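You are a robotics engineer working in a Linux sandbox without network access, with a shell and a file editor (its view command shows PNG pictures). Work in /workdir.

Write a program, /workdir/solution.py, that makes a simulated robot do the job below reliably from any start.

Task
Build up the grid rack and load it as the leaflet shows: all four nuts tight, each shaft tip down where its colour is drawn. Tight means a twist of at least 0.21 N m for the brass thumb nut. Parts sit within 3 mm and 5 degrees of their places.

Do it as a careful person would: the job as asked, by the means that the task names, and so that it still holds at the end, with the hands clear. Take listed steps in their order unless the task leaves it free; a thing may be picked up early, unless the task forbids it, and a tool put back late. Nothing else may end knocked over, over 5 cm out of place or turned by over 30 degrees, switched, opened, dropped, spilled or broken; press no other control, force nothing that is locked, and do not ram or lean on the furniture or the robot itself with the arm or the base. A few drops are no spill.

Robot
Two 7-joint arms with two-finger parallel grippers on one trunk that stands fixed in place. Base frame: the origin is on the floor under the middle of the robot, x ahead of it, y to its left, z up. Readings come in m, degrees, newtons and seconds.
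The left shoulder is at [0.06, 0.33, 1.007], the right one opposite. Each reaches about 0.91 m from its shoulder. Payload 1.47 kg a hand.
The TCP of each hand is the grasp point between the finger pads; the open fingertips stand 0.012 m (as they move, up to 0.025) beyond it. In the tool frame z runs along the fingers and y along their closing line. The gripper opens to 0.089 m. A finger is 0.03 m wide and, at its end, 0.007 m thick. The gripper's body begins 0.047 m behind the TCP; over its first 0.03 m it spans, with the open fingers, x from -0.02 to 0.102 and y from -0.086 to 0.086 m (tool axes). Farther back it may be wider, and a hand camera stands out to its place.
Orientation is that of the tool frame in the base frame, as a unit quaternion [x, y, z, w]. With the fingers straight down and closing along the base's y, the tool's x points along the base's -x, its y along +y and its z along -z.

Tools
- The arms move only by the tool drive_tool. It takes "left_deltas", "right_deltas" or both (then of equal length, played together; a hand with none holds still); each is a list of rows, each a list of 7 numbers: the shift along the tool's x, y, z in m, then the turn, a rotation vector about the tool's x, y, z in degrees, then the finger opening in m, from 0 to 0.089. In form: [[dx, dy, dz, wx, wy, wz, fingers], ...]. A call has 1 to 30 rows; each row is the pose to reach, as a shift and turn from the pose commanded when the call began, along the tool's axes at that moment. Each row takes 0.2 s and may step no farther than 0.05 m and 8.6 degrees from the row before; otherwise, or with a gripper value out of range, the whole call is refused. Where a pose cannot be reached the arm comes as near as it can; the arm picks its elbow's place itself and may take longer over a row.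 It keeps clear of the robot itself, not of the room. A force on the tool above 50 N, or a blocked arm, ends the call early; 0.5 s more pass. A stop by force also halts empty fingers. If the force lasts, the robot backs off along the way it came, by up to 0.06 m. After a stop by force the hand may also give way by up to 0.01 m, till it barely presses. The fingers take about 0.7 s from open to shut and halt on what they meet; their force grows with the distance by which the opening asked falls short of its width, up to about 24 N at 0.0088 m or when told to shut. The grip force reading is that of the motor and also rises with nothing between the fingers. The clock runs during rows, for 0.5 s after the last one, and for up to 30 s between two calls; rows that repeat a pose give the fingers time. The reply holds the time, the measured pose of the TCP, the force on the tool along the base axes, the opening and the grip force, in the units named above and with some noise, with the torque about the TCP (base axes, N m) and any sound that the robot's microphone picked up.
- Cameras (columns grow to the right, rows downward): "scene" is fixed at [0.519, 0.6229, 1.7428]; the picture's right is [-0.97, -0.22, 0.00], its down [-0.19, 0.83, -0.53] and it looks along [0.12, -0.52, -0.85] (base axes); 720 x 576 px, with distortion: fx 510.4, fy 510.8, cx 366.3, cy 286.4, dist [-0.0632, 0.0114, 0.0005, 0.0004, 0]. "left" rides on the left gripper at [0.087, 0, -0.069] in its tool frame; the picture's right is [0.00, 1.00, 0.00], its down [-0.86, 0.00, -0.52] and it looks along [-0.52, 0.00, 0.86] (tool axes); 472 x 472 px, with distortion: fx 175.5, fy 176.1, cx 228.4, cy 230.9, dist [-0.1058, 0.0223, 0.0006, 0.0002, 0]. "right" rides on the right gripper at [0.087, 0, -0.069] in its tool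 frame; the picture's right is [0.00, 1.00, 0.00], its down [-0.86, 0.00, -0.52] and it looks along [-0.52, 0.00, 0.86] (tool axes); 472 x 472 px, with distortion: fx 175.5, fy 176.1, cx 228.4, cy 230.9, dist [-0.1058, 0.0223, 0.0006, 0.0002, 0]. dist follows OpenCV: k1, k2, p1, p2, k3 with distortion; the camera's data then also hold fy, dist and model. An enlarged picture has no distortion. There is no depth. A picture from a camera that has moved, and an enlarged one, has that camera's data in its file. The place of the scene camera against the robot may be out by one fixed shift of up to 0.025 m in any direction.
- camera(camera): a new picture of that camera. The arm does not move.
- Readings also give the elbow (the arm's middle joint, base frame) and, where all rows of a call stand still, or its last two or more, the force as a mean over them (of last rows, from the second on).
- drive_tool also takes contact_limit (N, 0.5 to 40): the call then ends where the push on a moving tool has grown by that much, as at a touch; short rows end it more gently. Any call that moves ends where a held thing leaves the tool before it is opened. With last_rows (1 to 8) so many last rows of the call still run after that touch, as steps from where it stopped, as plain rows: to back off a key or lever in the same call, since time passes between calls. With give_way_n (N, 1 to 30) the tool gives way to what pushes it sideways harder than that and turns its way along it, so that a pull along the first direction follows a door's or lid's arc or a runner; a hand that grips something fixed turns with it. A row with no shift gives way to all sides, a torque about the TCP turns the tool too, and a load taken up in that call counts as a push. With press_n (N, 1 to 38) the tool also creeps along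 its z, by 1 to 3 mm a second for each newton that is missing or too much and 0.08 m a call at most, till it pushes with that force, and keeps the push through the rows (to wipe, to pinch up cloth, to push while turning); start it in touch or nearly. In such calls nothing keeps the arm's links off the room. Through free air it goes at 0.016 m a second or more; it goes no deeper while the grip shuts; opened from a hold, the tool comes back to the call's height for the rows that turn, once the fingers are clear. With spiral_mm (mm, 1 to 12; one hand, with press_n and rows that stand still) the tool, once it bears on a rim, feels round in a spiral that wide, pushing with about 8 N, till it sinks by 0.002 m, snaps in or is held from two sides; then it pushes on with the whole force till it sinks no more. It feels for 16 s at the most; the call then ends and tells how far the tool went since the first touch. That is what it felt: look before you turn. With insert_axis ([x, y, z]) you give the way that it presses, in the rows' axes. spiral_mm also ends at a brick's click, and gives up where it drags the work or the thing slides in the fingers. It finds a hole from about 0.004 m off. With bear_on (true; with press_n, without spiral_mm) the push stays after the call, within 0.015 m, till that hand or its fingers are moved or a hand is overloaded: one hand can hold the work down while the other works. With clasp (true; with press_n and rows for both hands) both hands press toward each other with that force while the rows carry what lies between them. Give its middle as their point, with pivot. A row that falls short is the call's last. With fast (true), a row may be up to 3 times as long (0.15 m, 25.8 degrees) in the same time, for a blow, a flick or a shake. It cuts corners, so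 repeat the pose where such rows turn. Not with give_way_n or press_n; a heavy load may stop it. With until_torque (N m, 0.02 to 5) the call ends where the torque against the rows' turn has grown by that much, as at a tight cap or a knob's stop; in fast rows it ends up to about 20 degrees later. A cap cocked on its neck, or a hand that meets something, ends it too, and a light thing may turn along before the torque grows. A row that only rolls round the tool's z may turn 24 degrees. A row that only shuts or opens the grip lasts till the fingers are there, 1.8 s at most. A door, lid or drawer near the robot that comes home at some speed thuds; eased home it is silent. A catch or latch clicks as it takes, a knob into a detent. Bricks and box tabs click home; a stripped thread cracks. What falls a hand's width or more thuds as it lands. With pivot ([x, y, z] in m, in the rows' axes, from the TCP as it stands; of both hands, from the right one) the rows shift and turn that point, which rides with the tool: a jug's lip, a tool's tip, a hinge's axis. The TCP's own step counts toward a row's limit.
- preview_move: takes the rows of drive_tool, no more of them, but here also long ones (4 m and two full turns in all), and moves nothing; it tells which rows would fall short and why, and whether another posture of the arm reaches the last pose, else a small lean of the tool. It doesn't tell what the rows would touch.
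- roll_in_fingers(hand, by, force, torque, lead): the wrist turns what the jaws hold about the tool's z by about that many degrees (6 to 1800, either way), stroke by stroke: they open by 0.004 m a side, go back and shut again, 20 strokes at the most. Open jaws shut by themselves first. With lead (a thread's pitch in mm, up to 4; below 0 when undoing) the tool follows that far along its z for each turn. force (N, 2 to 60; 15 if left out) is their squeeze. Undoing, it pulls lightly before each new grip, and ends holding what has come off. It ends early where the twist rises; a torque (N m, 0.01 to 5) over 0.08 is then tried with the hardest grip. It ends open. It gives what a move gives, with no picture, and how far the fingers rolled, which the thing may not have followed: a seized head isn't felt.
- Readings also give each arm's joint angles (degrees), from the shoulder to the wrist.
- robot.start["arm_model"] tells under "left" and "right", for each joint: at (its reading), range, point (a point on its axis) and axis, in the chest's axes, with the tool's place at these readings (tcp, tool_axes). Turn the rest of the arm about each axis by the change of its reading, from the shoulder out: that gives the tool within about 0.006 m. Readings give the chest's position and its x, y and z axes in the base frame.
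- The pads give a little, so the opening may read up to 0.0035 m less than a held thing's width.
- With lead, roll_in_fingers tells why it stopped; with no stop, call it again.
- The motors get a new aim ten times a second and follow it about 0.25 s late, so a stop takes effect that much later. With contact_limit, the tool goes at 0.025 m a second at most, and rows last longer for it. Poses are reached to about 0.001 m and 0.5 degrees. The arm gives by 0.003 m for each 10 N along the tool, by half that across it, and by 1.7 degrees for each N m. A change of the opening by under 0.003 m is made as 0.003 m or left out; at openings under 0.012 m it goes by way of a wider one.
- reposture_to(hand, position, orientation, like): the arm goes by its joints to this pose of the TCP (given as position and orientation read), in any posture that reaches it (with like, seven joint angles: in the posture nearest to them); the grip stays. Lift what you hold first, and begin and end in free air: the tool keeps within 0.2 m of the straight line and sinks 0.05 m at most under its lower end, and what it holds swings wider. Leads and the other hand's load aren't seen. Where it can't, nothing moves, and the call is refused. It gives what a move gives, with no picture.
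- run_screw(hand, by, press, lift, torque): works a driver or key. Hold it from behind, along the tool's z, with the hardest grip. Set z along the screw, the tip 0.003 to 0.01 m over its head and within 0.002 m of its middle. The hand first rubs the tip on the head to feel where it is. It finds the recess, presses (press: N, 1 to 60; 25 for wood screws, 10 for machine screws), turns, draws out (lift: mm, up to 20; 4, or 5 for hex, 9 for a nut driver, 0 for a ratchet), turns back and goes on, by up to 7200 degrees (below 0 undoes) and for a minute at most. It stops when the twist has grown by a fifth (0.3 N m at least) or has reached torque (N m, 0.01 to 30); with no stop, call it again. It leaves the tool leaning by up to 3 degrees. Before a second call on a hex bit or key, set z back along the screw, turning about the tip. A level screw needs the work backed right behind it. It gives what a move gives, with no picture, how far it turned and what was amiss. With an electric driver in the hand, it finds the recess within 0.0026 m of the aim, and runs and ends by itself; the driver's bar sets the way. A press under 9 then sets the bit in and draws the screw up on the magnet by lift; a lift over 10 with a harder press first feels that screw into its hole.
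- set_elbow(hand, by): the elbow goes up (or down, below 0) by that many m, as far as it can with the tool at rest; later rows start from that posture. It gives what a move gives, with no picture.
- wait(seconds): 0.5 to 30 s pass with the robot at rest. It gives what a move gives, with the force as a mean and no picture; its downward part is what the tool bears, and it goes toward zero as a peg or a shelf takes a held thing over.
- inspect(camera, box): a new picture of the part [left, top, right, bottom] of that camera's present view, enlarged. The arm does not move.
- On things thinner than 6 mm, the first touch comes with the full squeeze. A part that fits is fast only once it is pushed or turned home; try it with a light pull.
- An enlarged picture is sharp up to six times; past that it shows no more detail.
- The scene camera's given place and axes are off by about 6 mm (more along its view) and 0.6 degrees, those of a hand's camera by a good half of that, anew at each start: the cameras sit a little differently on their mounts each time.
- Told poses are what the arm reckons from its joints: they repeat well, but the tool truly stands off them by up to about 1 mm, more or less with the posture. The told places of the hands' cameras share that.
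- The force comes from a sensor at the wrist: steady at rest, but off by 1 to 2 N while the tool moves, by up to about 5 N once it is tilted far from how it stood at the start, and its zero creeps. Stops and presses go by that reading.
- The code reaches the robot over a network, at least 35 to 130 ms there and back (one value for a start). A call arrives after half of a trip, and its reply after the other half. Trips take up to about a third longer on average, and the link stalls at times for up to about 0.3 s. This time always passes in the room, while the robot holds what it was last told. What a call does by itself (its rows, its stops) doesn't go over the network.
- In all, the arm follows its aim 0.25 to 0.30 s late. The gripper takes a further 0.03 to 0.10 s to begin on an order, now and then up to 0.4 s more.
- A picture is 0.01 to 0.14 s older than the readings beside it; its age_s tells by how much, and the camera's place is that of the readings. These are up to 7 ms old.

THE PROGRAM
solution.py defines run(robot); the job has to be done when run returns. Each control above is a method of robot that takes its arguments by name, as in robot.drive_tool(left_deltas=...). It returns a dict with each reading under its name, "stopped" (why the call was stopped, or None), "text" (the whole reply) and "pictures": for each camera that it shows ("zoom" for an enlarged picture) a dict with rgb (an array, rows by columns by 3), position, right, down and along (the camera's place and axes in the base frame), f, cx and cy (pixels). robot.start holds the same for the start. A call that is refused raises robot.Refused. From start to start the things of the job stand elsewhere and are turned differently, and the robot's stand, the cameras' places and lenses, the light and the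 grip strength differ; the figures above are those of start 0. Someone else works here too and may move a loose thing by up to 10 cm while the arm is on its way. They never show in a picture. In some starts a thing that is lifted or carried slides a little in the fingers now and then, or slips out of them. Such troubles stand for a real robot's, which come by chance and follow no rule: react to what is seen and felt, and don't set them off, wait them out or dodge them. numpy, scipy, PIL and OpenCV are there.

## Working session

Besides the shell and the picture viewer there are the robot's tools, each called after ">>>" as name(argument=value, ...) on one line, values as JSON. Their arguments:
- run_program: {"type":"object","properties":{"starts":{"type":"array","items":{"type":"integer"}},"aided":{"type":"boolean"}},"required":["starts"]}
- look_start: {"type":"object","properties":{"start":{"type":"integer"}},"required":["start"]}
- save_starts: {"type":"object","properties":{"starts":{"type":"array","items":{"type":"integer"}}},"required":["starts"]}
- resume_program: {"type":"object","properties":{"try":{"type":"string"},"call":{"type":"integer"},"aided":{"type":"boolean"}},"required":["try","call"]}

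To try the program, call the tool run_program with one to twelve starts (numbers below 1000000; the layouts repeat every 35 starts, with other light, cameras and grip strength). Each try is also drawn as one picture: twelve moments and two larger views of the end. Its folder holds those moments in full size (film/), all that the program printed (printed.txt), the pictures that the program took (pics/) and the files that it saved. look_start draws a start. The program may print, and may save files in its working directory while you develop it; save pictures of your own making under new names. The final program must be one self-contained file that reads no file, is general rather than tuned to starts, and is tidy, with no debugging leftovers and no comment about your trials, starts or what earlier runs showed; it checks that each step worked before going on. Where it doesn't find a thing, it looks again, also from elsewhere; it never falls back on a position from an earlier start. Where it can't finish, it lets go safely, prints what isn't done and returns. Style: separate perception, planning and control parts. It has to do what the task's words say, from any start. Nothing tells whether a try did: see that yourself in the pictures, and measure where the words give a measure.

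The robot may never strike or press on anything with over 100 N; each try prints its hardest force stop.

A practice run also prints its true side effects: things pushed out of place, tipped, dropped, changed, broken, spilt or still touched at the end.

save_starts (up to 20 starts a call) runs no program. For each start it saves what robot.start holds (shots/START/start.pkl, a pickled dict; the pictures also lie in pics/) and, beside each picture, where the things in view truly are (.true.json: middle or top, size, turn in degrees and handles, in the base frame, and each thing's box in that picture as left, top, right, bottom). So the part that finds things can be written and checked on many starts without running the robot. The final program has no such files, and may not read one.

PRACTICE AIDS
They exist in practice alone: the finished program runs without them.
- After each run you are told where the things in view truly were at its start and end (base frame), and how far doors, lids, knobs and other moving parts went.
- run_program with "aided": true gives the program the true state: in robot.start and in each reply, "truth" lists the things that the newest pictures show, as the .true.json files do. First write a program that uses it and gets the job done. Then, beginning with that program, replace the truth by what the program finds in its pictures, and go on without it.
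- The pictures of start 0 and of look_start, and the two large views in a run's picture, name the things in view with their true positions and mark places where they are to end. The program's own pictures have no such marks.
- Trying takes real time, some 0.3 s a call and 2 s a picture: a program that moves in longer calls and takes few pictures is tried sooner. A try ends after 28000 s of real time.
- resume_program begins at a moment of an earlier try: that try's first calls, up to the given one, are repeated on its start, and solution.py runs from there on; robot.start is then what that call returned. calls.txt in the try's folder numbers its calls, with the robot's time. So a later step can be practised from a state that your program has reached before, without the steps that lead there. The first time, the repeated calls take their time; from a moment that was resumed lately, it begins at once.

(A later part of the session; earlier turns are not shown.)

```bash
cd /workdir; sed -n 140,480p src/e_job.py
```

```text
        views, candidates = [self.look(side, centre, radius)], []
        first = unexplained(views[0])
        if first:
            views += [self.look(side, centre, radius, swing, slant) for swing in (50, -50)]
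            for sighting in itertools.chain(first, (seen for view in views[1:] for seen in unexplained(view)[:2])):
                candidates += measure(views, kind, sighting, bench.table)
                if bench.likeliest(candidates)[0] > 0.62:
                    break
        return bench.likeliest(candidates)

    def examine(self, kind, centre):
        """A part of a kind that is not yet known, lying in any way near centre; or None."""
        if kind == PLATE:
            side = self.side_of(centre)
            self.look(side, centre, 0.18)
            plate = find_plate(self.eyes[side].view(), self.bench.rack, centre, (0.14, 0.16), np.arange(-0.03, 0.17, 0.02), PLATE_SLOPES)
            return None if plate is None else Part(PLATE, plate)
        quality, part = self.triangulate(kind, centre, 0.19, 25)
        if quality > 0.42:
            closer = self.triangulate(kind, part.middle, kind.length / 2 + 0.04, 35)
            if closer[0] > 0.5 or quality < 0.62:
                quality, part = closer
        return self.bench.settled(part) if quality > 0.5 else None

    def seek(self, kind, near):
        """Looks for a part of a kind, first where it was last and then all over the table; whether it was found.

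        What is found in one place for the third time counts only if there is nothing else."""
        bench, found = self.bench, []

        def repeats(part):
            return sum(other.kind == kind and np.linalg.norm(part.middle - other.middle) < 0.01 for other in self.finds)

        lookouts = sorted((bench.at(*spot) for spot in LOOKOUTS), key=lambda point: np.linalg.norm((point - near)[:2]))
        for part in filter(None, (self.examine(kind, centre) for centre in [np.append(near[:2], bench.rack.p[2]), *lookouts])):
            found.append(part)
            if repeats(part) < 2:
                break
        if found:
            bench.loose.insert(0, min(found, key=repeats))
            self.finds.append(bench.loose[0])
        return bool(found)

    def seek_lost(self):
        while self.bench.lost:
            part = self.bench.lost[-1]
            self.seek(part.kind, part.middle)
            self.bench.lost.pop()

    def stock(self, kind):
        """The loose parts of a kind, the last found first; looks for one if none is known."""
        if not any(part.kind == kind for part in self.bench.loose) and not self.seek(kind, self.bench.at(0, 0.3, 0)):
            raise Failure(f"no {kind.name} was found")
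        return [part for part in self.bench.loose if part.kind == kind]

    def stud_top(self, side, corner):
        """A stud's top as the hand's camera sees it from where it is."""
        guess = self.bench.at(*corner, STUD_HEIGHT)
        top = locate(self.eyes[side].zoom(guess, 0.015), STUD_OUTLINE, guess, 0.004)
        return guess if top is None or np.linalg.norm(top - guess) > 0.004 else top

    def top_near(self, side, kind, guess, within, rise, plugged=False):
        """The middle of an upright part's top face as the hand's camera sees it from where it is, or None."""
        view = self.eyes[side].zoom(guess, kind.stretches[0][2] + within + 0.005)
        return find_top(view, kind, guess, within, rise, plugged)


class Handler(Cell):
    """Taking loose parts up and setting them down."""

    def balks(self, pose):
        """How often the fingers have failed to get to about this pose."""
        return sum(np.linalg.norm(pose.p - other.p) < 0.015 and angle_between(pose.R, other.R) < 15 for other in self.balked)

    def workable(self, part, grips, onward):
        """One of the first grips that an arm can easily go on from, and its way; onward gives the poses to follow."""
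        solids, best, least, rank = self.bench.solids(part), (None, None), 50.0, 0
        for grip in grips[:100]:
            hand = self.hands[grip.side]
            way = [grip.approach, grip.pose, grip.approach, *onward(grip)]
            strain = rank + 15 * self.balks(grip.pose) + hand.model.best_posture(way, solids, hand.joints)[1]
            if strain < least:
                best, least = (grip, way), strain
            rank += np.isfinite(strain)
            if least < rank + 7:
                break
        return best

    def close_look(self, side, part):
        """The part as the hand's camera sees it from where it is. It counts as lost till it is in the fingers.

        A part that was missed here before, and then found in the same place, is only hidden from this side."""
        eye = self.eyes[side]
        seen = refit(eye.view() if part.kind == PLATE else eye.zoom(part.middle, part.kind.length / 2 + 0.025), part)
        self.bench.lose(part)
        if seen is None and all(np.linalg.norm(part.middle - spot) > 0.005 for spot in self.blind_spots):
            self.blind_spots.append(part.middle)
            raise Failure(f"the {part.kind.name} was not where it had been")
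        return seen or part

    def grasp(self, part, grip, way):
        """Shuts a hand on a part; gives the hand."""
        hand = self.use(grip.side)
        self.balked.append(grip.pose)
        hand.travel(way, grip.opening)
        seen = self.close_look(grip.side, part)
        change = compose(seen.pose, inverse(part.pose))
        approach, pose = compose(change, grip.approach), compose(change, grip.pose)
        hand.settle(approach, 0.001)
        if hand.feel_to(pose, 4.0, 0.005) > 0.004 or not hand.shut_on(grip.width):
            hand.fingers(grip.opening)
            hand.float_to(approach, step=0.01)
            raise Failure(f"the fingers missed the {part.kind.name}")
        self.balked.pop()
        self.bench.lost.remove(part)
        hand.hold(part.kind, compose(pose, grip.held))
        return hand

    def pick(self, part, grip, way):
        """Takes a part up and lifts it off what it lies on; gives the hand."""
        hand = self.grasp(part, grip, way)
        axis = hand.load.pose.R[:, 2]
        upright_rod = part.kind not in (NUT, PLATE) and axis[2] > 0.6
        hand.glide(shifted(hand.aim, axis * 0.042 if upright_rod else UP * (0.008 if part.kind == NUT else 0.03)), step=0.008)
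        return hand

    def fetch(self, part, choice, onward, sides=SIDES):
        """Picks a part up by one of these holds; where none will do, moves it to a better place instead."""
        models = [self.hands[side].model for side in sides]
        grip, way = self.workable(part, free_grips(models, part, choice, self.bench) if choice else [], onward)
        if grip is None:
            self.rearrange(part)
            raise Failure(f"the {part.kind.name} had to be moved first")
        return self.pick(part, grip, way)

    def rearrange(self, part):
        """Moves a part to the front of the rack, turned as near as can be to the way it is wanted."""
        pairs = transfers(self.models, part, self.bench)
        downs = {id(grip): down for grip, down in pairs}
        grip, way = self.workable(part, [grip for grip, _ in pairs], lambda grip: [shifted(downs[id(grip)], UP * 0.1), downs[id(grip)]])
        if grip is not None:
            self.put_down(self.pick(part, grip, way), downs[id(grip)], grip.opening)
        else:
            self.drag(part)

    def restore_plate(self, plate):
        """Lifts the grid plate back onto its stand, or slides it there where only outer holes have room."""
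        model, stand = self.hands["left"].model, self.bench.plate_stand
        options = [] if stand is None else shifting_grips(model, plate, self.bench)
        grip, way = self.workable(plate, options, lambda grip: [compose(stand, inverse(grip.held))])
        if grip is None:
            raise Failure("there is no room to take the grid plate")
        if np.linalg.norm(grip.held.p) < 0.04:
            self.unload(self.pick(plate, grip, way))
        else:
            hand = self.grasp(plate, grip, way)
            hand.move(shifted(way[-1], UP * 0.002), step=0.005, angle=2.0, contact_limit=20.0)
            hand.let_go(PLATE_OPENING, UP * 0.05)

    def put_down(self, hand, down, opening):
        hand.carry(shifted(down, UP * 0.015), down)
        hand.feel_to(shifted(down, -UP * 0.004), 3.0, 0.002)
        hand.let_go(opening, UP * 0.05)
        self.seek_lost()

    def bearable(self, drag):
        hand = self.hands[drag.side]
        return hand.model.best_posture([drag.pose, shifted(drag.pose, drag.shift)], self.bench.solids(), hand.joints)[1] < 50

    def drag(self, part):
        """Shifts a part along the table toward where there is room to take it."""
        options = (drag for least in (0.0015, -0.002)
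                   for drag in sorted(drags(self.models, part, self.bench, least), key=lambda drag: self.balks(drag.pose)))
        drag = next(filter(self.bearable, options), None) if self.drags_left else None
        if drag is None:
            self.bench.lose(part)
            raise Failure(f"there is no room to take or to shift the {part.kind.name}")
        self.drags_left -= 1
        self.balked.append(drag.pose)
        seen = refit(self.look(drag.side, part.middle, part.kind.length / 2 + 0.025, distance=0.2), part) or part
        hand, start = self.hands[drag.side], compose(seen.pose, compose(inverse(part.pose), drag.pose))
        hand.travel([shifted(start, UP * 0.03), start, shifted(start, drag.shift)], drag.opening)
        self.bench.lose(part)
        hand.settle(shifted(start, UP * 0.014), 0.0005)
        if drag.manner == "hook":
            hand.feel_to(shifted(start, -UP * 0.003), 3.0, 0.001)
            hand.wipe(drag.shift, 5.0)
        elif hand.feel_to(start, 3.0, 0.001) < 0.003:
            if drag.manner == "tow":
                hand.fingers(0.0)
                start = shifted(start, UP * 0.003)
            hand.feel_to(shifted(start, drag.shift), 14.0 if part.kind.colour in SHAFTS else 8.0, 0.002)
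            hand.fingers(drag.opening)
        if hand.rise_to(hand.pose.p[2] + 0.04, step=0.005, contact_limit=12.0):
            hand.float_to(shifted(start, UP * 0.008), shifted(start, UP * 0.03), step=0.004, contact_limit=12.0)
        self.finds.clear()
        self.seek_lost()

    def measure_held(self, hand):
        """Finds the round part in a hand; whether it lies there about as it was thought to."""
        eye, kind = self.eyes[hand.side], hand.held.kind

        def end_on(part, within=0.008):
            if unit(at(hand.pose, *CAMERA_IN_TOOL) - part.pose.p)[2] < 0.8 or part.lean > 15:
                return None
            return find_end_on(eye.zoom(part.pose.p, kind.stretches[0][2] + within + 0.004), part, within)

        seen = None if kind.colour in SHAFTS else end_on(hand.load)
        if seen is None:
            swung_part = self.from_the_side(hand) if kind != NUT and np.linalg.norm(hand.held.pose.p) < 0.04 else None
            guess = swung_part or hand.load
            seen = end_on(guess) or end_on(guess, 0.025) if kind.colour in SHAFTS else None
            seen = seen or find_held(eye.zoom((guess.pose.p + hand.pose.p) / 2, 0.06), guess, hand.pose, 0 if swung_part else 45)
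        if seen is None:
            raise Failure(f"the {kind.name} is not seen in the hand")
        thought = hand.load.pose
        hand.hold(kind, seen.pose)
        return np.linalg.norm(seen.pose.p - thought.p) < 0.006 and np.linalg.norm(seen.pose.R[:, 2] - thought.R[:, 2]) < 0.05

    def from_the_side(self, hand):
        """The part that hangs in a hand, swung as the other hand's camera sees it; or None."""
        other = self.hands[opposite(hand.side)]
        post = side_post(other.model, self.bench)
        if np.linalg.norm(other.pose.p - post.p) > 0.02:
            other.travel([post])
        return find_swung(self.eyes[other.side].zoom(hand.load.middle, 0.6 * hand.held.kind.length + 0.01), hand.load, hand.pose)

    def present(self, hand, stations):
        """Brings the load to the first of the stations that suit the way it lies in the fingers when it gets there."""
        for _ in range(3):
            way = stations(hand.held.pose)
            if room(hand.model, stacked(way), hand.opening, self.bench).min() < 0 and self.unload(hand):
                raise Failure("a part had slid too far in the fingers")
            hand.carry(*way)
            if self.measure_held(hand):
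                return
        raise Failure(f"the {hand.held.kind.name} keeps sliding in the fingers")

    def unload(self, hand):
        """Sets what a hand holds down, the grid plate on its stand; whether there was a place for it."""
        if hand.held.kind == PLATE:
            stand, opening = self.bench.plate_stand, PLATE_OPENING
            down = stand and compose(stand, inverse(hand.held.pose))
        else:
            opening = min(FULL_OPENING, hand.opening + 0.016)
            down, _ = set_down(hand.model, hand.load, hand.held.pose, opening, self.bench)
        if down is not None:
            self.put_down(hand, down, opening)
        return down is not None

    def persist(self, step, *arguments):
        """Repeats a step till it succeeds. A part that it fails with twice in the hand is set down and taken anew."""
        stuck = 0
        for tries_left in reversed(range(TRIES)):
            try:
                for hand in self.hands.values():
                    if hand.held and stuck > 1:
                        self.unload(hand)
                return step(*arguments)
            except (Failure, *NUMERICAL_ERRORS) as error:
                if not tries_left:
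                    raise Failure(error) from error
                stuck = stuck + 1 if self.holder() else 0
                self.back_off()
        return None

    def stand_clear(self):
        """Sets down what the hands hold and takes them away from the bench."""
        for _ in range(3):
            with contextlib.suppress(Failure):
                for hand in self.hands.values():
                    if hand.held and not self.unload(hand):
                        hand.feel_to(shifted(hand.pose, -UP * 0.25))
                        hand.let_go(FULL_OPENING, UP * 0.05)
                for side in SIDES:
                    self.park(side)
                return

    def holder(self):
        return next((hand for hand in self.hands.values() if hand.held), None)

    def back_off(self):
        """Lifts the empty hands away from whatever lies near their fingers."""
        for hand in self.hands.values():
            if not hand.held and hand.pose.p[2] < self.bench.table + 0.25:
                hand.rise_to(hand.pose.p[2] + 0.06, step=0.015)


class Job(Handler):
    """The leaflet's steps. A place is the middle of a built-in part's top face, in the rack's frame."""

    def install(self, kind, place, fit):
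        """Fits a part of a kind, unless one has got to the place by itself, and checks that it sits there."""
        if not self.holder():
            if self.arrived(kind, place):
                return
            self.seek_lost()
            if self.arrived(kind, place):
                return
        fit(kind, place)
        if not self.arrived(kind, place):
            raise Failure(f"the {kind.name} does not sit in its place")

    def arrived(self, kind, place):
        """Whether a part that was let go or lost near a place sits there; it then counts as built in."""
        bench, goal = self.bench, self.bench.at(*place)
        for parts in (bench.lost, bench.loose):
            for part in parts:
                if part.kind == kind and np.linalg.norm((part.pose.p - goal)[:2]) < 0.04 and part.pose.p[2] > goal[2] - 0.02:
                    pose = self.deck_pose(goal) if kind == PLATE else self.seated_pose(kind, place)
                    if pose is not None:
                        parts.remove(part)
                        bench.built.append(Part(kind, pose))
                        return True
        return False

    def seated_pose(self, kind, place):
        """The frame of the round part at a place, or None; a nut may still stand high on its thread."""
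        side = min(SIDES, key=lambda side: np.linalg.norm(self.hands[side].pose.p - self.bench.at(*place)))
        hand, goal = self.use(side), self.bench.at(*place)
        if np.linalg.norm((hand.pose.p - goal)[:2]) > 0.03 or not 0.01 < hand.pose.p[2] - goal[2] < 0.07:
            hand.travel([tool_at(goal + UP * 0.05, hand.model.bearing(goal), 50)], HEAD_OPENING)
        play = 0.006 if kind == NUT else 0.0
        top = self.top_near(side, kind, goal + UP * play, 0.006, 0.012, plugged=True)
        if top is None or np.linalg.norm((top - goal)[:2]) > 0.005 or abs(top[2] - goal[2] - play) > 0.007 + play:
            return None
        return upright(top, 0.0)

    def deck_pose(self, goal):
        """The frame of the grid plate if it lies on the spacers, else None."""
        hand, deck = self.use("left"), Pose(goal, self.bench.rack.R)
        hand.travel([tool_at(goal + UP * (HEAD_LENGTH + 0.03), hand.model.bearing(goal), 50)], HEAD_OPENING)
        found = fit_plate(self.eyes["left"].zoom(goal, 0.17), [deck])
        if found is None or np.linalg.norm(found.p - goal) > 0.007 or angle_between(found.R, deck.R) > 2.5:
            return None
        return upright(np.append(found.p[:2], goal[2]), heading(found.R[:, 0]))

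    def free_nuts(self):
        """Moves the nuts that the finished rack would shut in."""
        for _ in range(2 * TRIES):
            self.seek_lost()
```

```bash
cd /workdir; sed -n 480,760p src/e_job.py; tail -30 dev/y.py; cat dev/x10.py
```

```text
            self.seek_lost()
            finished = self.bench.finished()
            shut_in = [nut for nut in self.bench.loose if nut.kind == NUT and nut.pose.p[0] > finished.rack.p[0]
                       and grip_space(self.models, nut, finished) < 0.004]
            if not shut_in:
                return
            self.rearrange(shut_in[0])

    def slip_on(self, hand, place, step, depth, limit):
        """Feels the held part's bore onto the stud at a place; gives the tool's pose right over the stud."""
        yaw = facing(hand.pose)
        over = standing(hand.held.pose, self.stud_top(hand.side, place[:2]) + UP * (hand.held.kind.length + 0.005), yaw)
        hand.glide(shifted(over, UP * 0.008), step=0.012)
        return hand.feel_in(over, search_pattern(yaw, step, 2)[:13], depth, 0.004, limit)

    def fit_spacer(self, kind, place):
        def stations(model, held):
            return stud_stations(model, held, self.bench.at(*place[:2], STUD_HEIGHT), SPACER_LENGTH, STUD_HEIGHT + 0.004)

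        hand = self.holder()
        if hand is None:
            spacer = min(self.stock(SPACER), key=lambda part: (self.on_peg(part), part.pose.p[1]))
            hand = self.fetch(spacer, SPACER_HOLDS, lambda grip: stations(self.hands[grip.side].model, grip.held))
        self.present(hand, functools.partial(stations, hand.model))
        over = self.slip_on(hand, place, 0.002, 0.014, 4.0)
        seat = shifted(over, -UP * (STUD_HEIGHT + 0.005))
        if not any(hand.feel_to(seat, limit, 0.005) < 0.01 for limit in (7.0, 12.0)):
            hand.float_to(over, shifted(over, UP * 0.012), step=0.01)
            raise Failure("the spacer did not slide down the stud")
        hand.let_go(SPACER_OPENING, UP * 0.06)

    def on_peg(self, spacer):
        return spacer.lean < 1 and abs(spacer.pose.p[2] - self.bench.table - SPACER_STAND_HEIGHT - SPACER_LENGTH) < 0.002

    def fit_plate(self, kind, place):
        bench = self.bench
        hand = self.use("left")

        def stations(held):
            over = plate_over_studs(bench.rack, plate_pitch(hand.model, held, bench.rack))
            return [compose(plate, inverse(held)) for plate in (shifted(over, bench.rack.R @ (-0.02, 0.05, 0.022)), over)]

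        if hand.held is None:
            plate = self.stock(PLATE)[0]
            grip = fitting_grip(hand.model, plate, bench)
            if grip is None:
                self.restore_plate(plate)
                raise Failure("the grid plate had to be moved first")
            self.pick(plate, grip, [grip.approach, grip.pose, shifted(grip.pose, UP * 0.17), *stations(grip.held)])
        self.measure_held_plate(hand)
        hand.carry(*stations(hand.held.pose))
        shift = np.mean([self.stud_top("left", corner) - bench.at(*corner, STUD_HEIGHT) for corner in CORNERS if corner[1] < 0], axis=0)
        self.measure_held_plate(hand)
        hand.glide(shifted(stations(hand.held.pose)[1], shift + UP * 0.004), step=0.012)
        self.measure_held_plate(hand)
        pitch = plate_pitch(hand.model, hand.held.pose, bench.rack)
        over = hand.feel_in(shifted(stations(hand.held.pose)[1], shift), search_pattern(0.0, 0.0015, 2), 0.013 + pitch * 0.0026, 0.003, 4.0)
        seat = Pose(np.append(compose(over, hand.held.pose).p[:2], bench.at(*place)[2] - 0.002), bench.rack.R)
        hand.move(compose(seat, inverse(hand.held.pose)), step=0.002, angle=1.0, contact_limit=8.0)
        hand.let_go(PLATE_OPENING, -hand.pose.R[:, 2] * 0.05)

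    def measure_held_plate(self, hand):
        """Finds the grid plate in a hand, where it may have swung about the closing line."""
        load, tool = hand.load.pose, hand.pose
        swings = sorted(range(-42, 43, 7), key=abs)
        plate = fit_plate(self.eyes[hand.side].view(), [turned(load, load.p, tool.R[:, 1], swing) for swing in swings])
        if plate is None:
            raise Failure("the grid plate is not seen in the hand")
        hand.hold(PLATE, plate)

    def start_nut(self, kind, place):
        def stations(model, held):
            return stud_stations(model, held, self.bench.at(*place[:2], STUD_HEIGHT), NUT_HEIGHT, 0.012)

        hand = self.holder()
        if hand is None:
            nut = min(self.stock(NUT), key=lambda nut: (nut.lean < 15 and grip_space(self.models, nut, self.bench) < 0.004,
                                                        -nut.pose.p[1] * np.sign(place[1])))
            hand = self.fetch(nut, NUT_HOLDS if nut.lean < 15 else None, lambda grip: stations(self.hands[grip.side].model, grip.held))
        self.present(hand, functools.partial(stations, hand.model))
        self.slip_on(hand, place, 0.0012, 0.013, 3.0)
        hand.let_go(NUT_OPENING, UP * 0.035)

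    def tighten(self, place):
        """Runs the nut at a place down in long strokes, then pulls it up in small steps and reads the twist after each."""
        side = "left" if place[1] > 0 else "right"
        hand, bench = self.use(side), self.bench
        foot = bench.at(*place[:2], DECK_HEIGHT + NUT_PAD_HEIGHT)
        axes = turning_axes(hand.model, foot, bench)
        if axes is None:
            raise Failure("a nut is out of reach")
        yaw, tilt, half = axes

        def pose(swing, rise=0.0):
            return tool_at(foot + UP * rise, yaw + swing, tilt, nut_pads(tilt))

        def sweep(end, opening):
            start = wrapped(heading(hand.aim.R[:, 0]) - yaw)
            return [(pose(swing), opening) for swing in np.linspace(start, end, int(abs(end - start) / 8) + 2)[1:]]

        hand.travel([pose(0, 0.035), *(pose(swing) for swing in np.linspace(-half, half, 7))], NUT_OPENING)
        foot = np.append(self.stud_top(side, place[:2])[:2], foot[2])
        hand.settle(pose(0, 0.035), 0.001)
        idle = hand.idle_twist(foot)
        if hand.feel_to(pose(0), 4.0) > 0.0025:
            raise Failure("the fingers did not get down beside the nut")
        seated, twists = False, []
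        for _ in range(int(5 * 360 / half)):
            hand.drive([(hand.aim, NUT_OPENING), *sweep(half, NUT_OPENING), (pose(half), 0.0)])
            if not seated:
                seated = hand.drive(sweep(-half, 0.0), until_torque=TIGHT) or hand.twist(foot) - idle > SEATED
                continue
            for swing in np.arange(half - 4, -half, -4):
                hand.drive([(pose(swing), 0.0)])
                twists.append(hand.twist(foot) - idle)
                if pulled_up(twists):
                    break
            if pulled_up(twists) or len(twists) > 100:
                break
            if max(twists[-10:]) < SEATED:
                seated, twists = False, []
        hand.drive([(hand.aim, NUT_OPENING), *sweep(0.0, NUT_OPENING)])
        hand.glide(pose(0, 0.035))
        top = self.top_near(side, NUT, bench.at(*place), 0.004, 0.012, plugged=True)
        if not pulled_up(twists) or top is None or top[2] > bench.at(*place)[2] + 0.007:
            raise Failure("the nut is not tight on the grid plate")

    def top_from_above(self, kind, guess):
        """An upright part's top as the left camera sees it, always from the same place relative to it; or None."""
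        hand = self.use("left")
        grip = standing(head_hold(hand.model, guess), guess, hand.model.bearing(guess))
        view = within_reach(hand.model, shifted(grip, UP * 0.045))
        if np.linalg.norm(hand.pose.p - view.p) > 0.004:
            hand.travel([view], HEAD_OPENING)
        return self.top_near("left", kind, guess, 0.008, 0.008, plugged=True)

    def gauge(self):
        """Finds where the shafts' caps are to be from the four nuts, so that the camera's own errors cancel."""
        self.use("left")
        offsets = []
        for corner in CORNERS:
            guess = self.bench.at(*corner, DECK_HEIGHT + NUT_HEIGHT)
            top = self.top_from_above(NUT, guess)
            if top is None or np.linalg.norm((top - guess)[:2]) > 0.006:
                raise Failure("a nut is not seen on its stud")
            offsets.append((top - guess) * [1, 1, 0])
        slopes = np.linalg.lstsq(np.insert(CORNERS, 2, 1, axis=1), np.array(offsets), rcond=None)[0]
        self.seats = {cell: self.bench.at(*cell, DECK_HEIGHT + HEAD_LENGTH) + [*cell, 1] @ slopes for cell in CELLS}

    def load_shaft(self, kind, place):
        """The right hand takes a lying shaft by its body and stands it up; the left takes it by its head."""
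        left, right = self.hands["left"], self.hands["right"]
        seat = self.seats[place[:2]]
        wanted = head_hold(left.model, seat)

        def stations(held):
            seated = standing(held, seat, left.model.bearing(seat))
            return [shifted(seated, UP * (SHAFT_LENGTH - HEAD_LENGTH + 0.012)), seated]

        if self.holder() is None:
            shaft = min(self.stock(kind), key=lambda part: (self.in_tray(part), -part.pose.p[1]))
            if shaft.lean < 30:
                self.fetch(shaft, HEAD_HOLDS, lambda grip: stations(grip.held), ["left"])
            else:
                self.fetch(shaft, BODY_HOLDS, lambda grip: [shifted(grip.pose, UP * 0.1), handover(
                    right.model, left.model, grip.held, wanted, self.bench.without(shaft))], ["right"])
        if right.held:
            self.pass_shaft(wanted, stations(wanted))
        right.travel([side_post(right.model, self.bench)])
        self.bench.rack = self.racks["left"]
        self.present(left, stations)
        self.centre_shaft(kind, seat, self.insert_shaft(*stations(left.held.pose)))

    def in_tray(self, shaft):
        return abs(shaft.lean - 90) < 1 and abs(shaft.pose.p[2] - self.bench.rack.p[2]) < 0.002

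    def pass_shaft(self, wanted, onward):
        left, right, bench = self.hands["left"], self.hands["right"], self.bench
        kind = right.held.kind
        self.present(right, lambda held: [handover(right.model, left.model, held, wanted, bench)])
        right.settle(standing(right.held.pose, right.load.pose.p, facing(right.pose)), 0.001)
        taken = standing(wanted, right.load.pose.p, facing(right.pose) - HANDOVER_ANGLE)
        bench.rack = self.racks["left"]
        bench.fixtures["giver"] = [*part_solids(right.load), slab(right.pose, (0.11, 0.07), -0.3, -0.04)]
        try:
            left.travel([shifted(taken, UP * 0.05), taken, *onward], HEAD_OPENING)
        finally:
            del bench.fixtures["giver"]
        cap = right.load.pose.p
        for rise, within in ((0.025, 0.02), (0.0, 0.008), (0.0, 0.008)):
            cap = self.top_near("left", kind, cap, within, within)
            if cap is None:
                raise Failure("the shaft's cap is not seen")
            goal = shifted(taken, cap - compose(taken, wanted).p + UP * rise)
            if np.linalg.norm(left.pose.p - goal.p) > 0.0015 and left.feel_to(goal, step=0.005) > 0.004:
                left.float_to(shifted(goal, UP * 0.05), step=0.01)
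                raise Failure("the fingers did not get down beside the shaft's head")
        if not left.shut_on(2 * HEAD_RADIUS):
            left.fingers(HEAD_OPENING)
            raise Failure("the fingers missed the shaft's head")
        right.held = None
        left.hold(kind, upright(cap, 0.0))
        right.fingers(0.06)
        right.glide(withdrawn(right.pose, 0.12))

    def insert_shaft(self, over, seated):
        """Lowers the shaft into its cell, tip, hexagon and shoulder in turn; gives the pose in which it was let go."""
        hand, yaw = self.hands["left"], facing(over)
        try:
            hand.feel_in(over, [level(yaw) * far for far in (0.0, 0.008, -0.008, 0.016, -0.016)], 0.066, 0.005, 4.0)
            hand.float_to(shifted(over, -UP * 0.066), step=0.005)
            near = shifted(seated, UP * 0.02)
            if hand.feel_to(near, step=0.005) > 0.003:
                raise Failure("the shaft's body caught in its cell")
            hand.feel_in(near, search_pattern(yaw, 0.002, 2)[:11], 0.023, 0.008, 5.0)
        except Failure:
            if hand.held:
                hand.float_to(Pose(np.append(hand.aim.p[:2], over.p[2]), hand.aim.R), step=0.01)
            raise
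        release = hand.pose
        hand.let_go(HEAD_OPENING, UP * 0.045)
        return release

    def centre_shaft(self, kind, seat, release):
        """Shifts a shaft that hangs in its cell to the cell's middle, taking it again where it was let go."""
        hand = self.hands["left"]
        for _ in range(4):
            cap = self.top_from_above(kind, seat)
            if cap is None or abs(cap[2] - seat[2]) > 0.006 or np.linalg.norm((cap - seat)[:2]) < 0.0012:
                return
            hand.glide(shifted(release, UP * 0.035), step=0.015)
            if hand.feel_to(release, step=0.005) < 0.003 and hand.shut_on(2 * HEAD_RADIUS):
                forward = level(facing(release))
                release = shifted(release, (seat - cap) * [1, 1, 0] + forward * (forward @ (hand.pose.p - release.p)))
                hand.float_to(shifted(hand.pose, UP * 0.003))
                hand.settle(shifted(release, UP * 0.002), 0.0005)
                hand.move(release, rest=1)
                release = Pose(np.append(hand.pose.p[:2], release.p[2]), release.R)
            hand.fingers(HEAD_OPENING)
            hand.float_to(shifted(release, UP * 0.045), step=0.015)

    def load_cell(self, index):
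        self.install(SHAFTS[self.colours[index]], (*CELLS[index], DECK_HEIGHT + HEAD_LENGTH), self.load_shaft)

    def review(self):
        """Looks once more at each shaft's cap on the finished rack."""
        self.look("left", self.bench.at(0, 0, DECK_HEIGHT + HEAD_LENGTH), 0.15, distance=0.22)
        for colour, seat in zip(self.colours, self.seats.values()):
            cap = self.top_near("left", SHAFTS[colour], seat, 0.008, 0.0)
            if cap is None or np.linalg.norm(cap - seat) > 0.007:
                raise Failure(f"a {colour} shaft is no longer seen in its place")

    def steps(self):
        """The leaflet's steps in their order, each as what it does, a method and its arguments."""
        yield "find the parts and read the leaflet", self.survey, ()
        yield "move the nuts out from behind the rack", self.free_nuts, ()
        for number, corner in enumerate(CORNERS, 1):
            yield f"fit spacer {number}", self.install, (SPACER, (*corner, SPACER_LENGTH), self.fit_spacer)
        yield "fit the grid plate", self.install, (PLATE, (0, 0, DECK_HEIGHT), self.fit_plate)
        for number, corner in enumerate(CORNERS, 1):
            place = (*corner, DECK_HEIGHT + NUT_HEIGHT)
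            yield f"start nut {number}", self.install, (NUT, place, self.start_nut)
            yield f"tighten nut {number}", self.tighten, (place,)
        yield "measure the rack by its nuts", self.gauge, ()
        for index in range(len(CELLS)):
            yield f"load shaft {index + 1}", self.load_cell, (index,)
        yield "check the finished rack", self.review, ()

    def work(self):
        steps = self.steps()
        for name, step, arguments in steps:
            try:
                self.persist(step, *arguments)
            except Failure as failure:
                print(f"Stopped, as {failure}. Not done:", ", ".join([name, *(later[0] for later in steps)]))
        self.stand_clear()


def run(robot):
    Job(robot).work()
        if a and a[1]<.12:
            for t in T:
                if np.linalg.norm(np.array(t['centre'])[:2]-a[0][:2])<.025: dbg('   T',t['name'][-9:],t['centre'],'yaw',t['yaw'],'tilt',t['tilt'],t['foot_top_z'])
        return v
    setattr(Eye,name,w)
def snap(n):
    b=JOB.bench; P=lambda L:[(p.kind.name,tuple(p.pose)) for p in L]
    with open('bench.pkl','ab') as o: pickle.dump((n,dict(rack=tuple(b.rack),loose=P(b.loose),built=P(b.built),lost=P(b.lost),fix={k:[(tuple(s.frame),s.half) for s in v] for k,v in b.fixtures.items()},joints={s:h.joints for s,h in JOB.hands.items()})),o)
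def tweak(): pass
def run(robot):
    global JOB
    for n in 'locate find_top refit measure find_held find_swung find_end_on fit_plate find_plate find_spacers find_nuts find_shafts calibrate turning_axes plate_pitch leaflet_frame handover'.split(): spy(None,n,args=n in('locate','find_top','refit'))
    for n in 'survey install free_nuts drag present restore_plate pick rearrange put_down unload seek tighten pass_shaft insert_shaft centre_shaft review'.split(): spy(Job,n,True)
    for n in 'arrived examine workable'.split(): spy(Job,n,args=False)
    eyed('zoom'); eyed('view')
    for n in 'install','rearrange','seek':
        def mk(f):
            def w(*a): snap(JOB.link.robot.n); return f(*a)
            return w
        setattr(Job,n,mk(getattr(Job,n)))
    import builtins; globals()['print']=lambda *a,**k: builtins.print(*a,**k) if 'file' in k else builtins.print(' '.join(map(str,a))[:400 if 'Traceback' in str(a) or 'line' in str(a) else 70])
    import os; dbg('cwd',os.getcwd()); tweak()
    JOB=Job(Log(robot))
    try: JOB.work(); print('end',len(JOB.bench.built))
    except Exception: print(traceback.format_exc()[-400:]); dbg(traceback.format_exc())
_pu=pulled_up
def pulled_up(t):
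    r=_pu(t)
    if r: dbg('TW',len(t),[round(x*100) for x in t])
    return r
def run(robot):
    R=Log(robot); R.sd='right'; link=Link(R); h=Hand(link,'right',Bench(upright([.72,.13,.78],0)))
    foot=np.array([.7946,.0125,.7796+DECK_HEIGHT+.003]); yaw,tilt,half=24.97,40,35; F0=np.array([-0.05,-0.88,0.18])
    pose=lambda s: tool_at(foot,yaw+s,tilt,nut_pads(tilt))
    now=lambda: wrapped(heading(h.aim.R[:,0])-yaw)
    def sweep(e,w,per=8): s=now(); return [(pose(x),w) for x in np.linspace(s,e,int(abs(e-s)/per)+2)[1:]]
    def tw(): return (h.reading('ft_torque')+np.cross(h.pose.p-foot,h.reading('ft_force')-F0)+.17*np.cross(h.pose.R[:,2],F0))[2]
    def Y():
        r=R.camera(camera='right'); return int(min([t for t in r['truth'] if 'nut' in t['name']],key=lambda t:np.linalg.norm(np.array(t['centre'])-foot))['yaw'])
    def regrip(e=half): h.drive([(h.aim,.037),*sweep(e,.037),(pose(e),0.0)])
    def steps(tag,d,pic):
        regrip(); o=[]
        for k,s in enumerate(np.arange(half-d,-half,-d)):
            h.drive([(pose(s),0.0)]); o.append('%d'%round(tw()*100)+(':%d'%Y() if k%pic==pic-1 else ''))
        print(tag,' '.join(o),'Y',Y())
    def strokes(tag,n,per,**k):
        o=[]
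        for _ in range(n): regrip(); h.drive(sweep(-half,0.0,per),**k); o.append('%d:%d'%(round(tw()*100),Y()))
        print(tag,' '.join(o))
    def loosen(d):
        regrip(-half); h.drive(sweep(-half+d,0.0)); print('loose',Y())
    h.grip=0.0; print('Y',Y())
    steps('a',3,2); steps('b',3,2); steps('c',4,99)
    strokes('norm',5,8); strokes('fast',5,24,fast=True)
    loosen(60); strokes('fast',5,24,fast=True)
    loosen(60); strokes('norm',5,8)
    loosen(60); steps('g',2,2)
```

```bash
cd /workdir; ls runs | tail -12; cat runs/037*/printed.txt | cut -c1-400; grep -n "def turning_axes" -A28 src/c_plan.py; grep -n "def nut_pads" -A8 src/c_plan.py; cat dev/mock.py | head -80
```

```text
032_start152
032_start155
032_start158
032_start159
032_start193
033_start155
034_start155
035_start155
036_start20
036_start21
036_start22
037_start21
Y -5
a -6 -8:-12 -5 2:-18 -3 -6:-24 -1 -3:-30 -2 3:-36 -1 3:-42 1 -2:-48 2 1:-54 4 2:-59 1 3:-65 4 0:-71 2 Y -75
b -6 -6:-82 -6 -5:-88 -1 -4:-94 -1 1:-100 -1 -1:-106 0 3:-113 3 4:-119 2 5:-124 9 7:-130 12 15:-134 17 11:-137 11 Y -137
c 6 12 17 27 21 17 13 5 11 19 19 17 18 12 27 28 21 Y -148
norm 19:-148 16:-149 17:-149 13:-149 11:-150
fast 19:-152 13:-154 17:-155 17:-156 10:-157
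loose -156
fast 9:-157 14:-158 17:-158 22:-159 15:-159
loose -159
norm 19:-159 21:-159 22:-159 14:-159 12:-159
loose -159
g 4 7:-159 19 24:-159 15 19:-159 12 10:-159 13 11:-159 6 7:-159 21 29:-159 17 19:-159 24 16:-159 17 10:-159 5 9:-159 10 12:-159 16 17:-159 18 22:-160 18 13:-160 14 12:-160 12 2:-160 Y -160
818:def turning_axes(model, foot, bench):
819-    """Heading, tilt and half stroke with which an arm best turns a nut with its pads at this point; or None."""
820-    yaw = model.bearing(foot)
821-    for half, tilt in ((65, 0), (55, 10), (50, 20), (45, 30), (35, 30), (35, 40), (30, 48)):
822-        stroke = [tool_at(foot, yaw + swing, tilt, nut_pads(tilt)) for swing in np.linspace(-half, half, 7)]
823-        way = [shifted(stroke[3], UP * 0.03), *stroke]
824-        if (model.spare_reach(stacked(way)).min() > 0.015
825-                and gaps(stacked(way), hand_spheres(NUT_OPENING), bench.solids()).min() > 0.005
826-                and model.best_posture(way, bench.solids(), model.zero)[1] < 30):
827-            return yaw, tilt, half
828-    return None
829-
830-
831-PLATE_OPENING = 0.0756
832-PLATE_WIDTH = 0.050
833-
834-
835-def plate_hold(lean, tilt, depth):
836-    """The tool's pose in the plate's frame, with one finger this deep in each of the middle holes."""
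837-    axes = rotation([0, 1, 0], -lean) @ tool_axes(-90, tilt)
838-    return Pose(axes[:, 2] * (-depth - (pad_corners(PLATE_WIDTH) @ axes[2]).min()) / axes[2, 2], axes)
839-
840-
841-def plate_over_studs(rack, pitch):
842-    return Pose(at(rack, 0, 0, STUD_HEIGHT + 0.008 + pitch * 0.0013), rack.R @ rotation([0, 1, 0], -pitch))
843-
844-
845-def plate_grip(model, plate, hold, bench):
846-    """The grip on the grid plate by a hold, with the room that it leaves under the holes."""
563:def nut_pads(tilt):
564-    """The point of the tool frame that stands on a nut's axis, level with the pads' lowest corner."""
565-    inward = FINGER_HALF_WIDTH * np.clip(1 - abs(tilt) / 35, 0.1, 1)
566-    slope = np.radians(abs(tilt))
567-    return np.array([np.sign(tilt) * (inward * np.cos(slope) - FINGER_HALF_WIDTH), 0.0,
568-                     inward * np.sin(slope) + fingertip(2 * NUT_RADIUS)])
569-
570-
571-SPACER_OPENING = 0.045
# kinematic stand-in for the robot: checks planning on true layouts
exec(open('/workdir/dev/tk.py').read())
exec(''.join(open(f).read() for f in sorted(glob.glob('/workdir/src/[d-f]_*.py'))))
import sys
class Mock:
    class Refused(Exception): pass
    def __init__(s,n):
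        s.start=pickle.load(open(f'/workdir/shots/{n%20}/start.pkl','rb')); s.m={k:ArmModel(s.start,k) for k in SIDES}
        s.q={k:np.array(s.start[k+'_joint angles'],float) for k in SIDES}; s.w={k:.089 for k in SIDES}; s.t=0; s.worst=[]; s.rep=0; s.width=.028
    def pose(s,k): t,R,_,_=s.m[k].forward(s.q[k][None]); return Pose(t[0],R[0])
    def reply(s,stopped=None):
        r={'stopped':stopped}
        for k in SIDES: p=s.pose(k); r.update({k+'_position':p.p,k+'_orientation':Rotation.from_matrix(p.R).as_quat(),k+'_joint angles':s.q[k],k+'_opening':s.w[k],k+'_grasp_force':25,k+'_ft_force':np.zeros(3),k+'_ft_torque':UP*.3*(s.w[k]<.03)})
        return r
    def check(s,k,Q,tag):
        h=J.hands[k]; sol=J.bench.solids(); sol=[x for x in sol if not any(x is y for y in J.bench.fixtures.get('giver',[]))]
        sp=np.vstack([hand_spheres(s.w[k])]+([finger_spheres(s.w[k])] if tag!='feel' else []))
        c,r=s.m[k].all_spheres(np.array(Q),sp); g=clearance(c,r,sol)
        o=SIDES[1-SIDES.index(k)]; c2,r2=s.m[o].all_spheres(s.q[o][None],np.vstack([hand_spheres(s.w[o]),finger_spheres(s.w[o])]))
        g2=(np.linalg.norm(c[:,:,None]-c2[0],axis=3)-r[:,None]-r2).min()
        if (g.min()<min(.004,g[0]-.001,g[-1]-.001) or g.min()<-.0015*('shaft' in STEP[0]) or g2<.004): print('   CLOSE',STEP[0],k,tag,'gap %.0f (%.0f..%.0f) other %.0f'%(g.min()*1e3,g[0]*1e3,g[-1]*1e3,g2*1e3),s.pose(k).p.round(3))
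        if np.abs(np.array(Q)[:,[2,4]]).max()>125 and STEP[0] not in s.worst: s.worst.append(STEP[0])
    def drive_tool(s,left_deltas=None,right_deltas=None,**o):
        k='left' if left_deltas else 'right'; rows=left_deltas or right_deltas; p0=s.pose(k); Q=[s.q[k]]; last=np.zeros(6); assert len(rows)<=30
        for r in rows:
            assert np.linalg.norm(r[:3]-last[:3])<.05 and angle_between(*Rotation.from_rotvec([r[3:6],last[3:]],degrees=True).as_matrix())<8.6,(r,last)
            s.t+=max(.2,np.linalg.norm(r[:3]-last[:3])/.025 if 'contact_limit' in o else 0); last=np.array(r[:6])
            q,miss=s.m[k].solve(nudged(p0,np.array([*r[:3],*np.radians(r[3:6])])),s.q[k][None],8); s.q[k]=q[0]; Q.append(q[0])
        s.w[k]=rows[-1][6] or (s.width if s.w[k]>.03 or J.hands[k].held else s.w[k]); s.t+=.6
        s.check(k,Q,'feel' if o else 'move')
        if 'until_torque' in o: 
            return s.reply('torque')
        return s.reply()
    def wait(s,seconds): return s.reply()
    def reposture_to(s,hand,position,orientation,like):
        s.check(hand,np.linspace(s.q[hand],like,20),'swing'); s.q[hand]=np.array(like); s.t+=5; s.rep+=1; return s.reply()
class V:
    def zoom(s,*a): return None
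    def view(s): return None
STEP=['']
def refit(v,p): return p
def find_top(v,k,g,*a): return g.copy()
def locate(v,o,g,*a): return g.copy()
def fit_plate(v,g): return g[0]
def find_held(v,p,t,r): return p
def find_swung(v,p,t): return p
def find_end_on(v,p,w): return p
def main(n,tweak=None):
    global J
    R=Mock(n); J=Job(R); J.link.readings.update(R.reply()); J.eyes={k:V() for k in J.eyes}
    for h in J.hands.values(): h.aim=h.pose
    J.bench.__dict__.update(true_bench(n).__dict__); J.colours='red blue blue red blue red'.split(); J.racks={k:J.bench.rack for k in SIDES}
    def seek(kind,near):
        if not J.bench.lost: return False
        p=J.bench.lost[-1]; J.look(J.side_of(near),near,.1)
        for sw,sl in ((50,25),(-50,25),(0,5),(50,35),(-50,35)): J.look(J.side_of(near),np.append(near[:2],.78),.1,sw,sl)
        q=shifted(p.pose,DRAG.pop()) if DRAG else shifted(p.pose,UP*.004)
        print('   found',kind.name,(q.p-J.bench.rack.p).round(3),'lean',round(p.lean)); J.bench.loose.insert(0,Part(kind,pointing(q.p,q.R[:,2]))); return True
    J.seek=seek; DRAG=[]
    J_b=J.bearable
    def bear(d):
        r=J_b(d)
        if r: DRAG.append(d.shift); print("   drag",d.side,d.opening,d.shift.round(3),round(d.merit,4))
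        return r
    J.bearable=bear
    so=Hand.shut_on
    def shut(h,w): R.width=w; h.fingers(0.0); R.w[h.side]=w; J.link.readings.update(R.reply()); return True
    Hand.shut_on=shut
    if tweak: tweak(J)
    t0=time.time(); print('start',n,J.bench.rack.p); sides=''
    pk=J.pick
    def pick(p,g,w):
        nonlocal sides; sides+=g.side[0]; return pk(p,g,w)
    J.pick=pick
    for k,(name,step,args) in enumerate(J.steps()):
        STEP[0]=name.replace(' ','_')
        if k==0: continue
        if 'tighten' in name:
            pl=args[0]; sd='left' if pl[1]>0 else 'right'
            if turning_axes(J.hands[sd].model,J.bench.at(*pl[:2],DECK_HEIGHT+.003),J.bench) is None: print('   no turning axes',pl)
```

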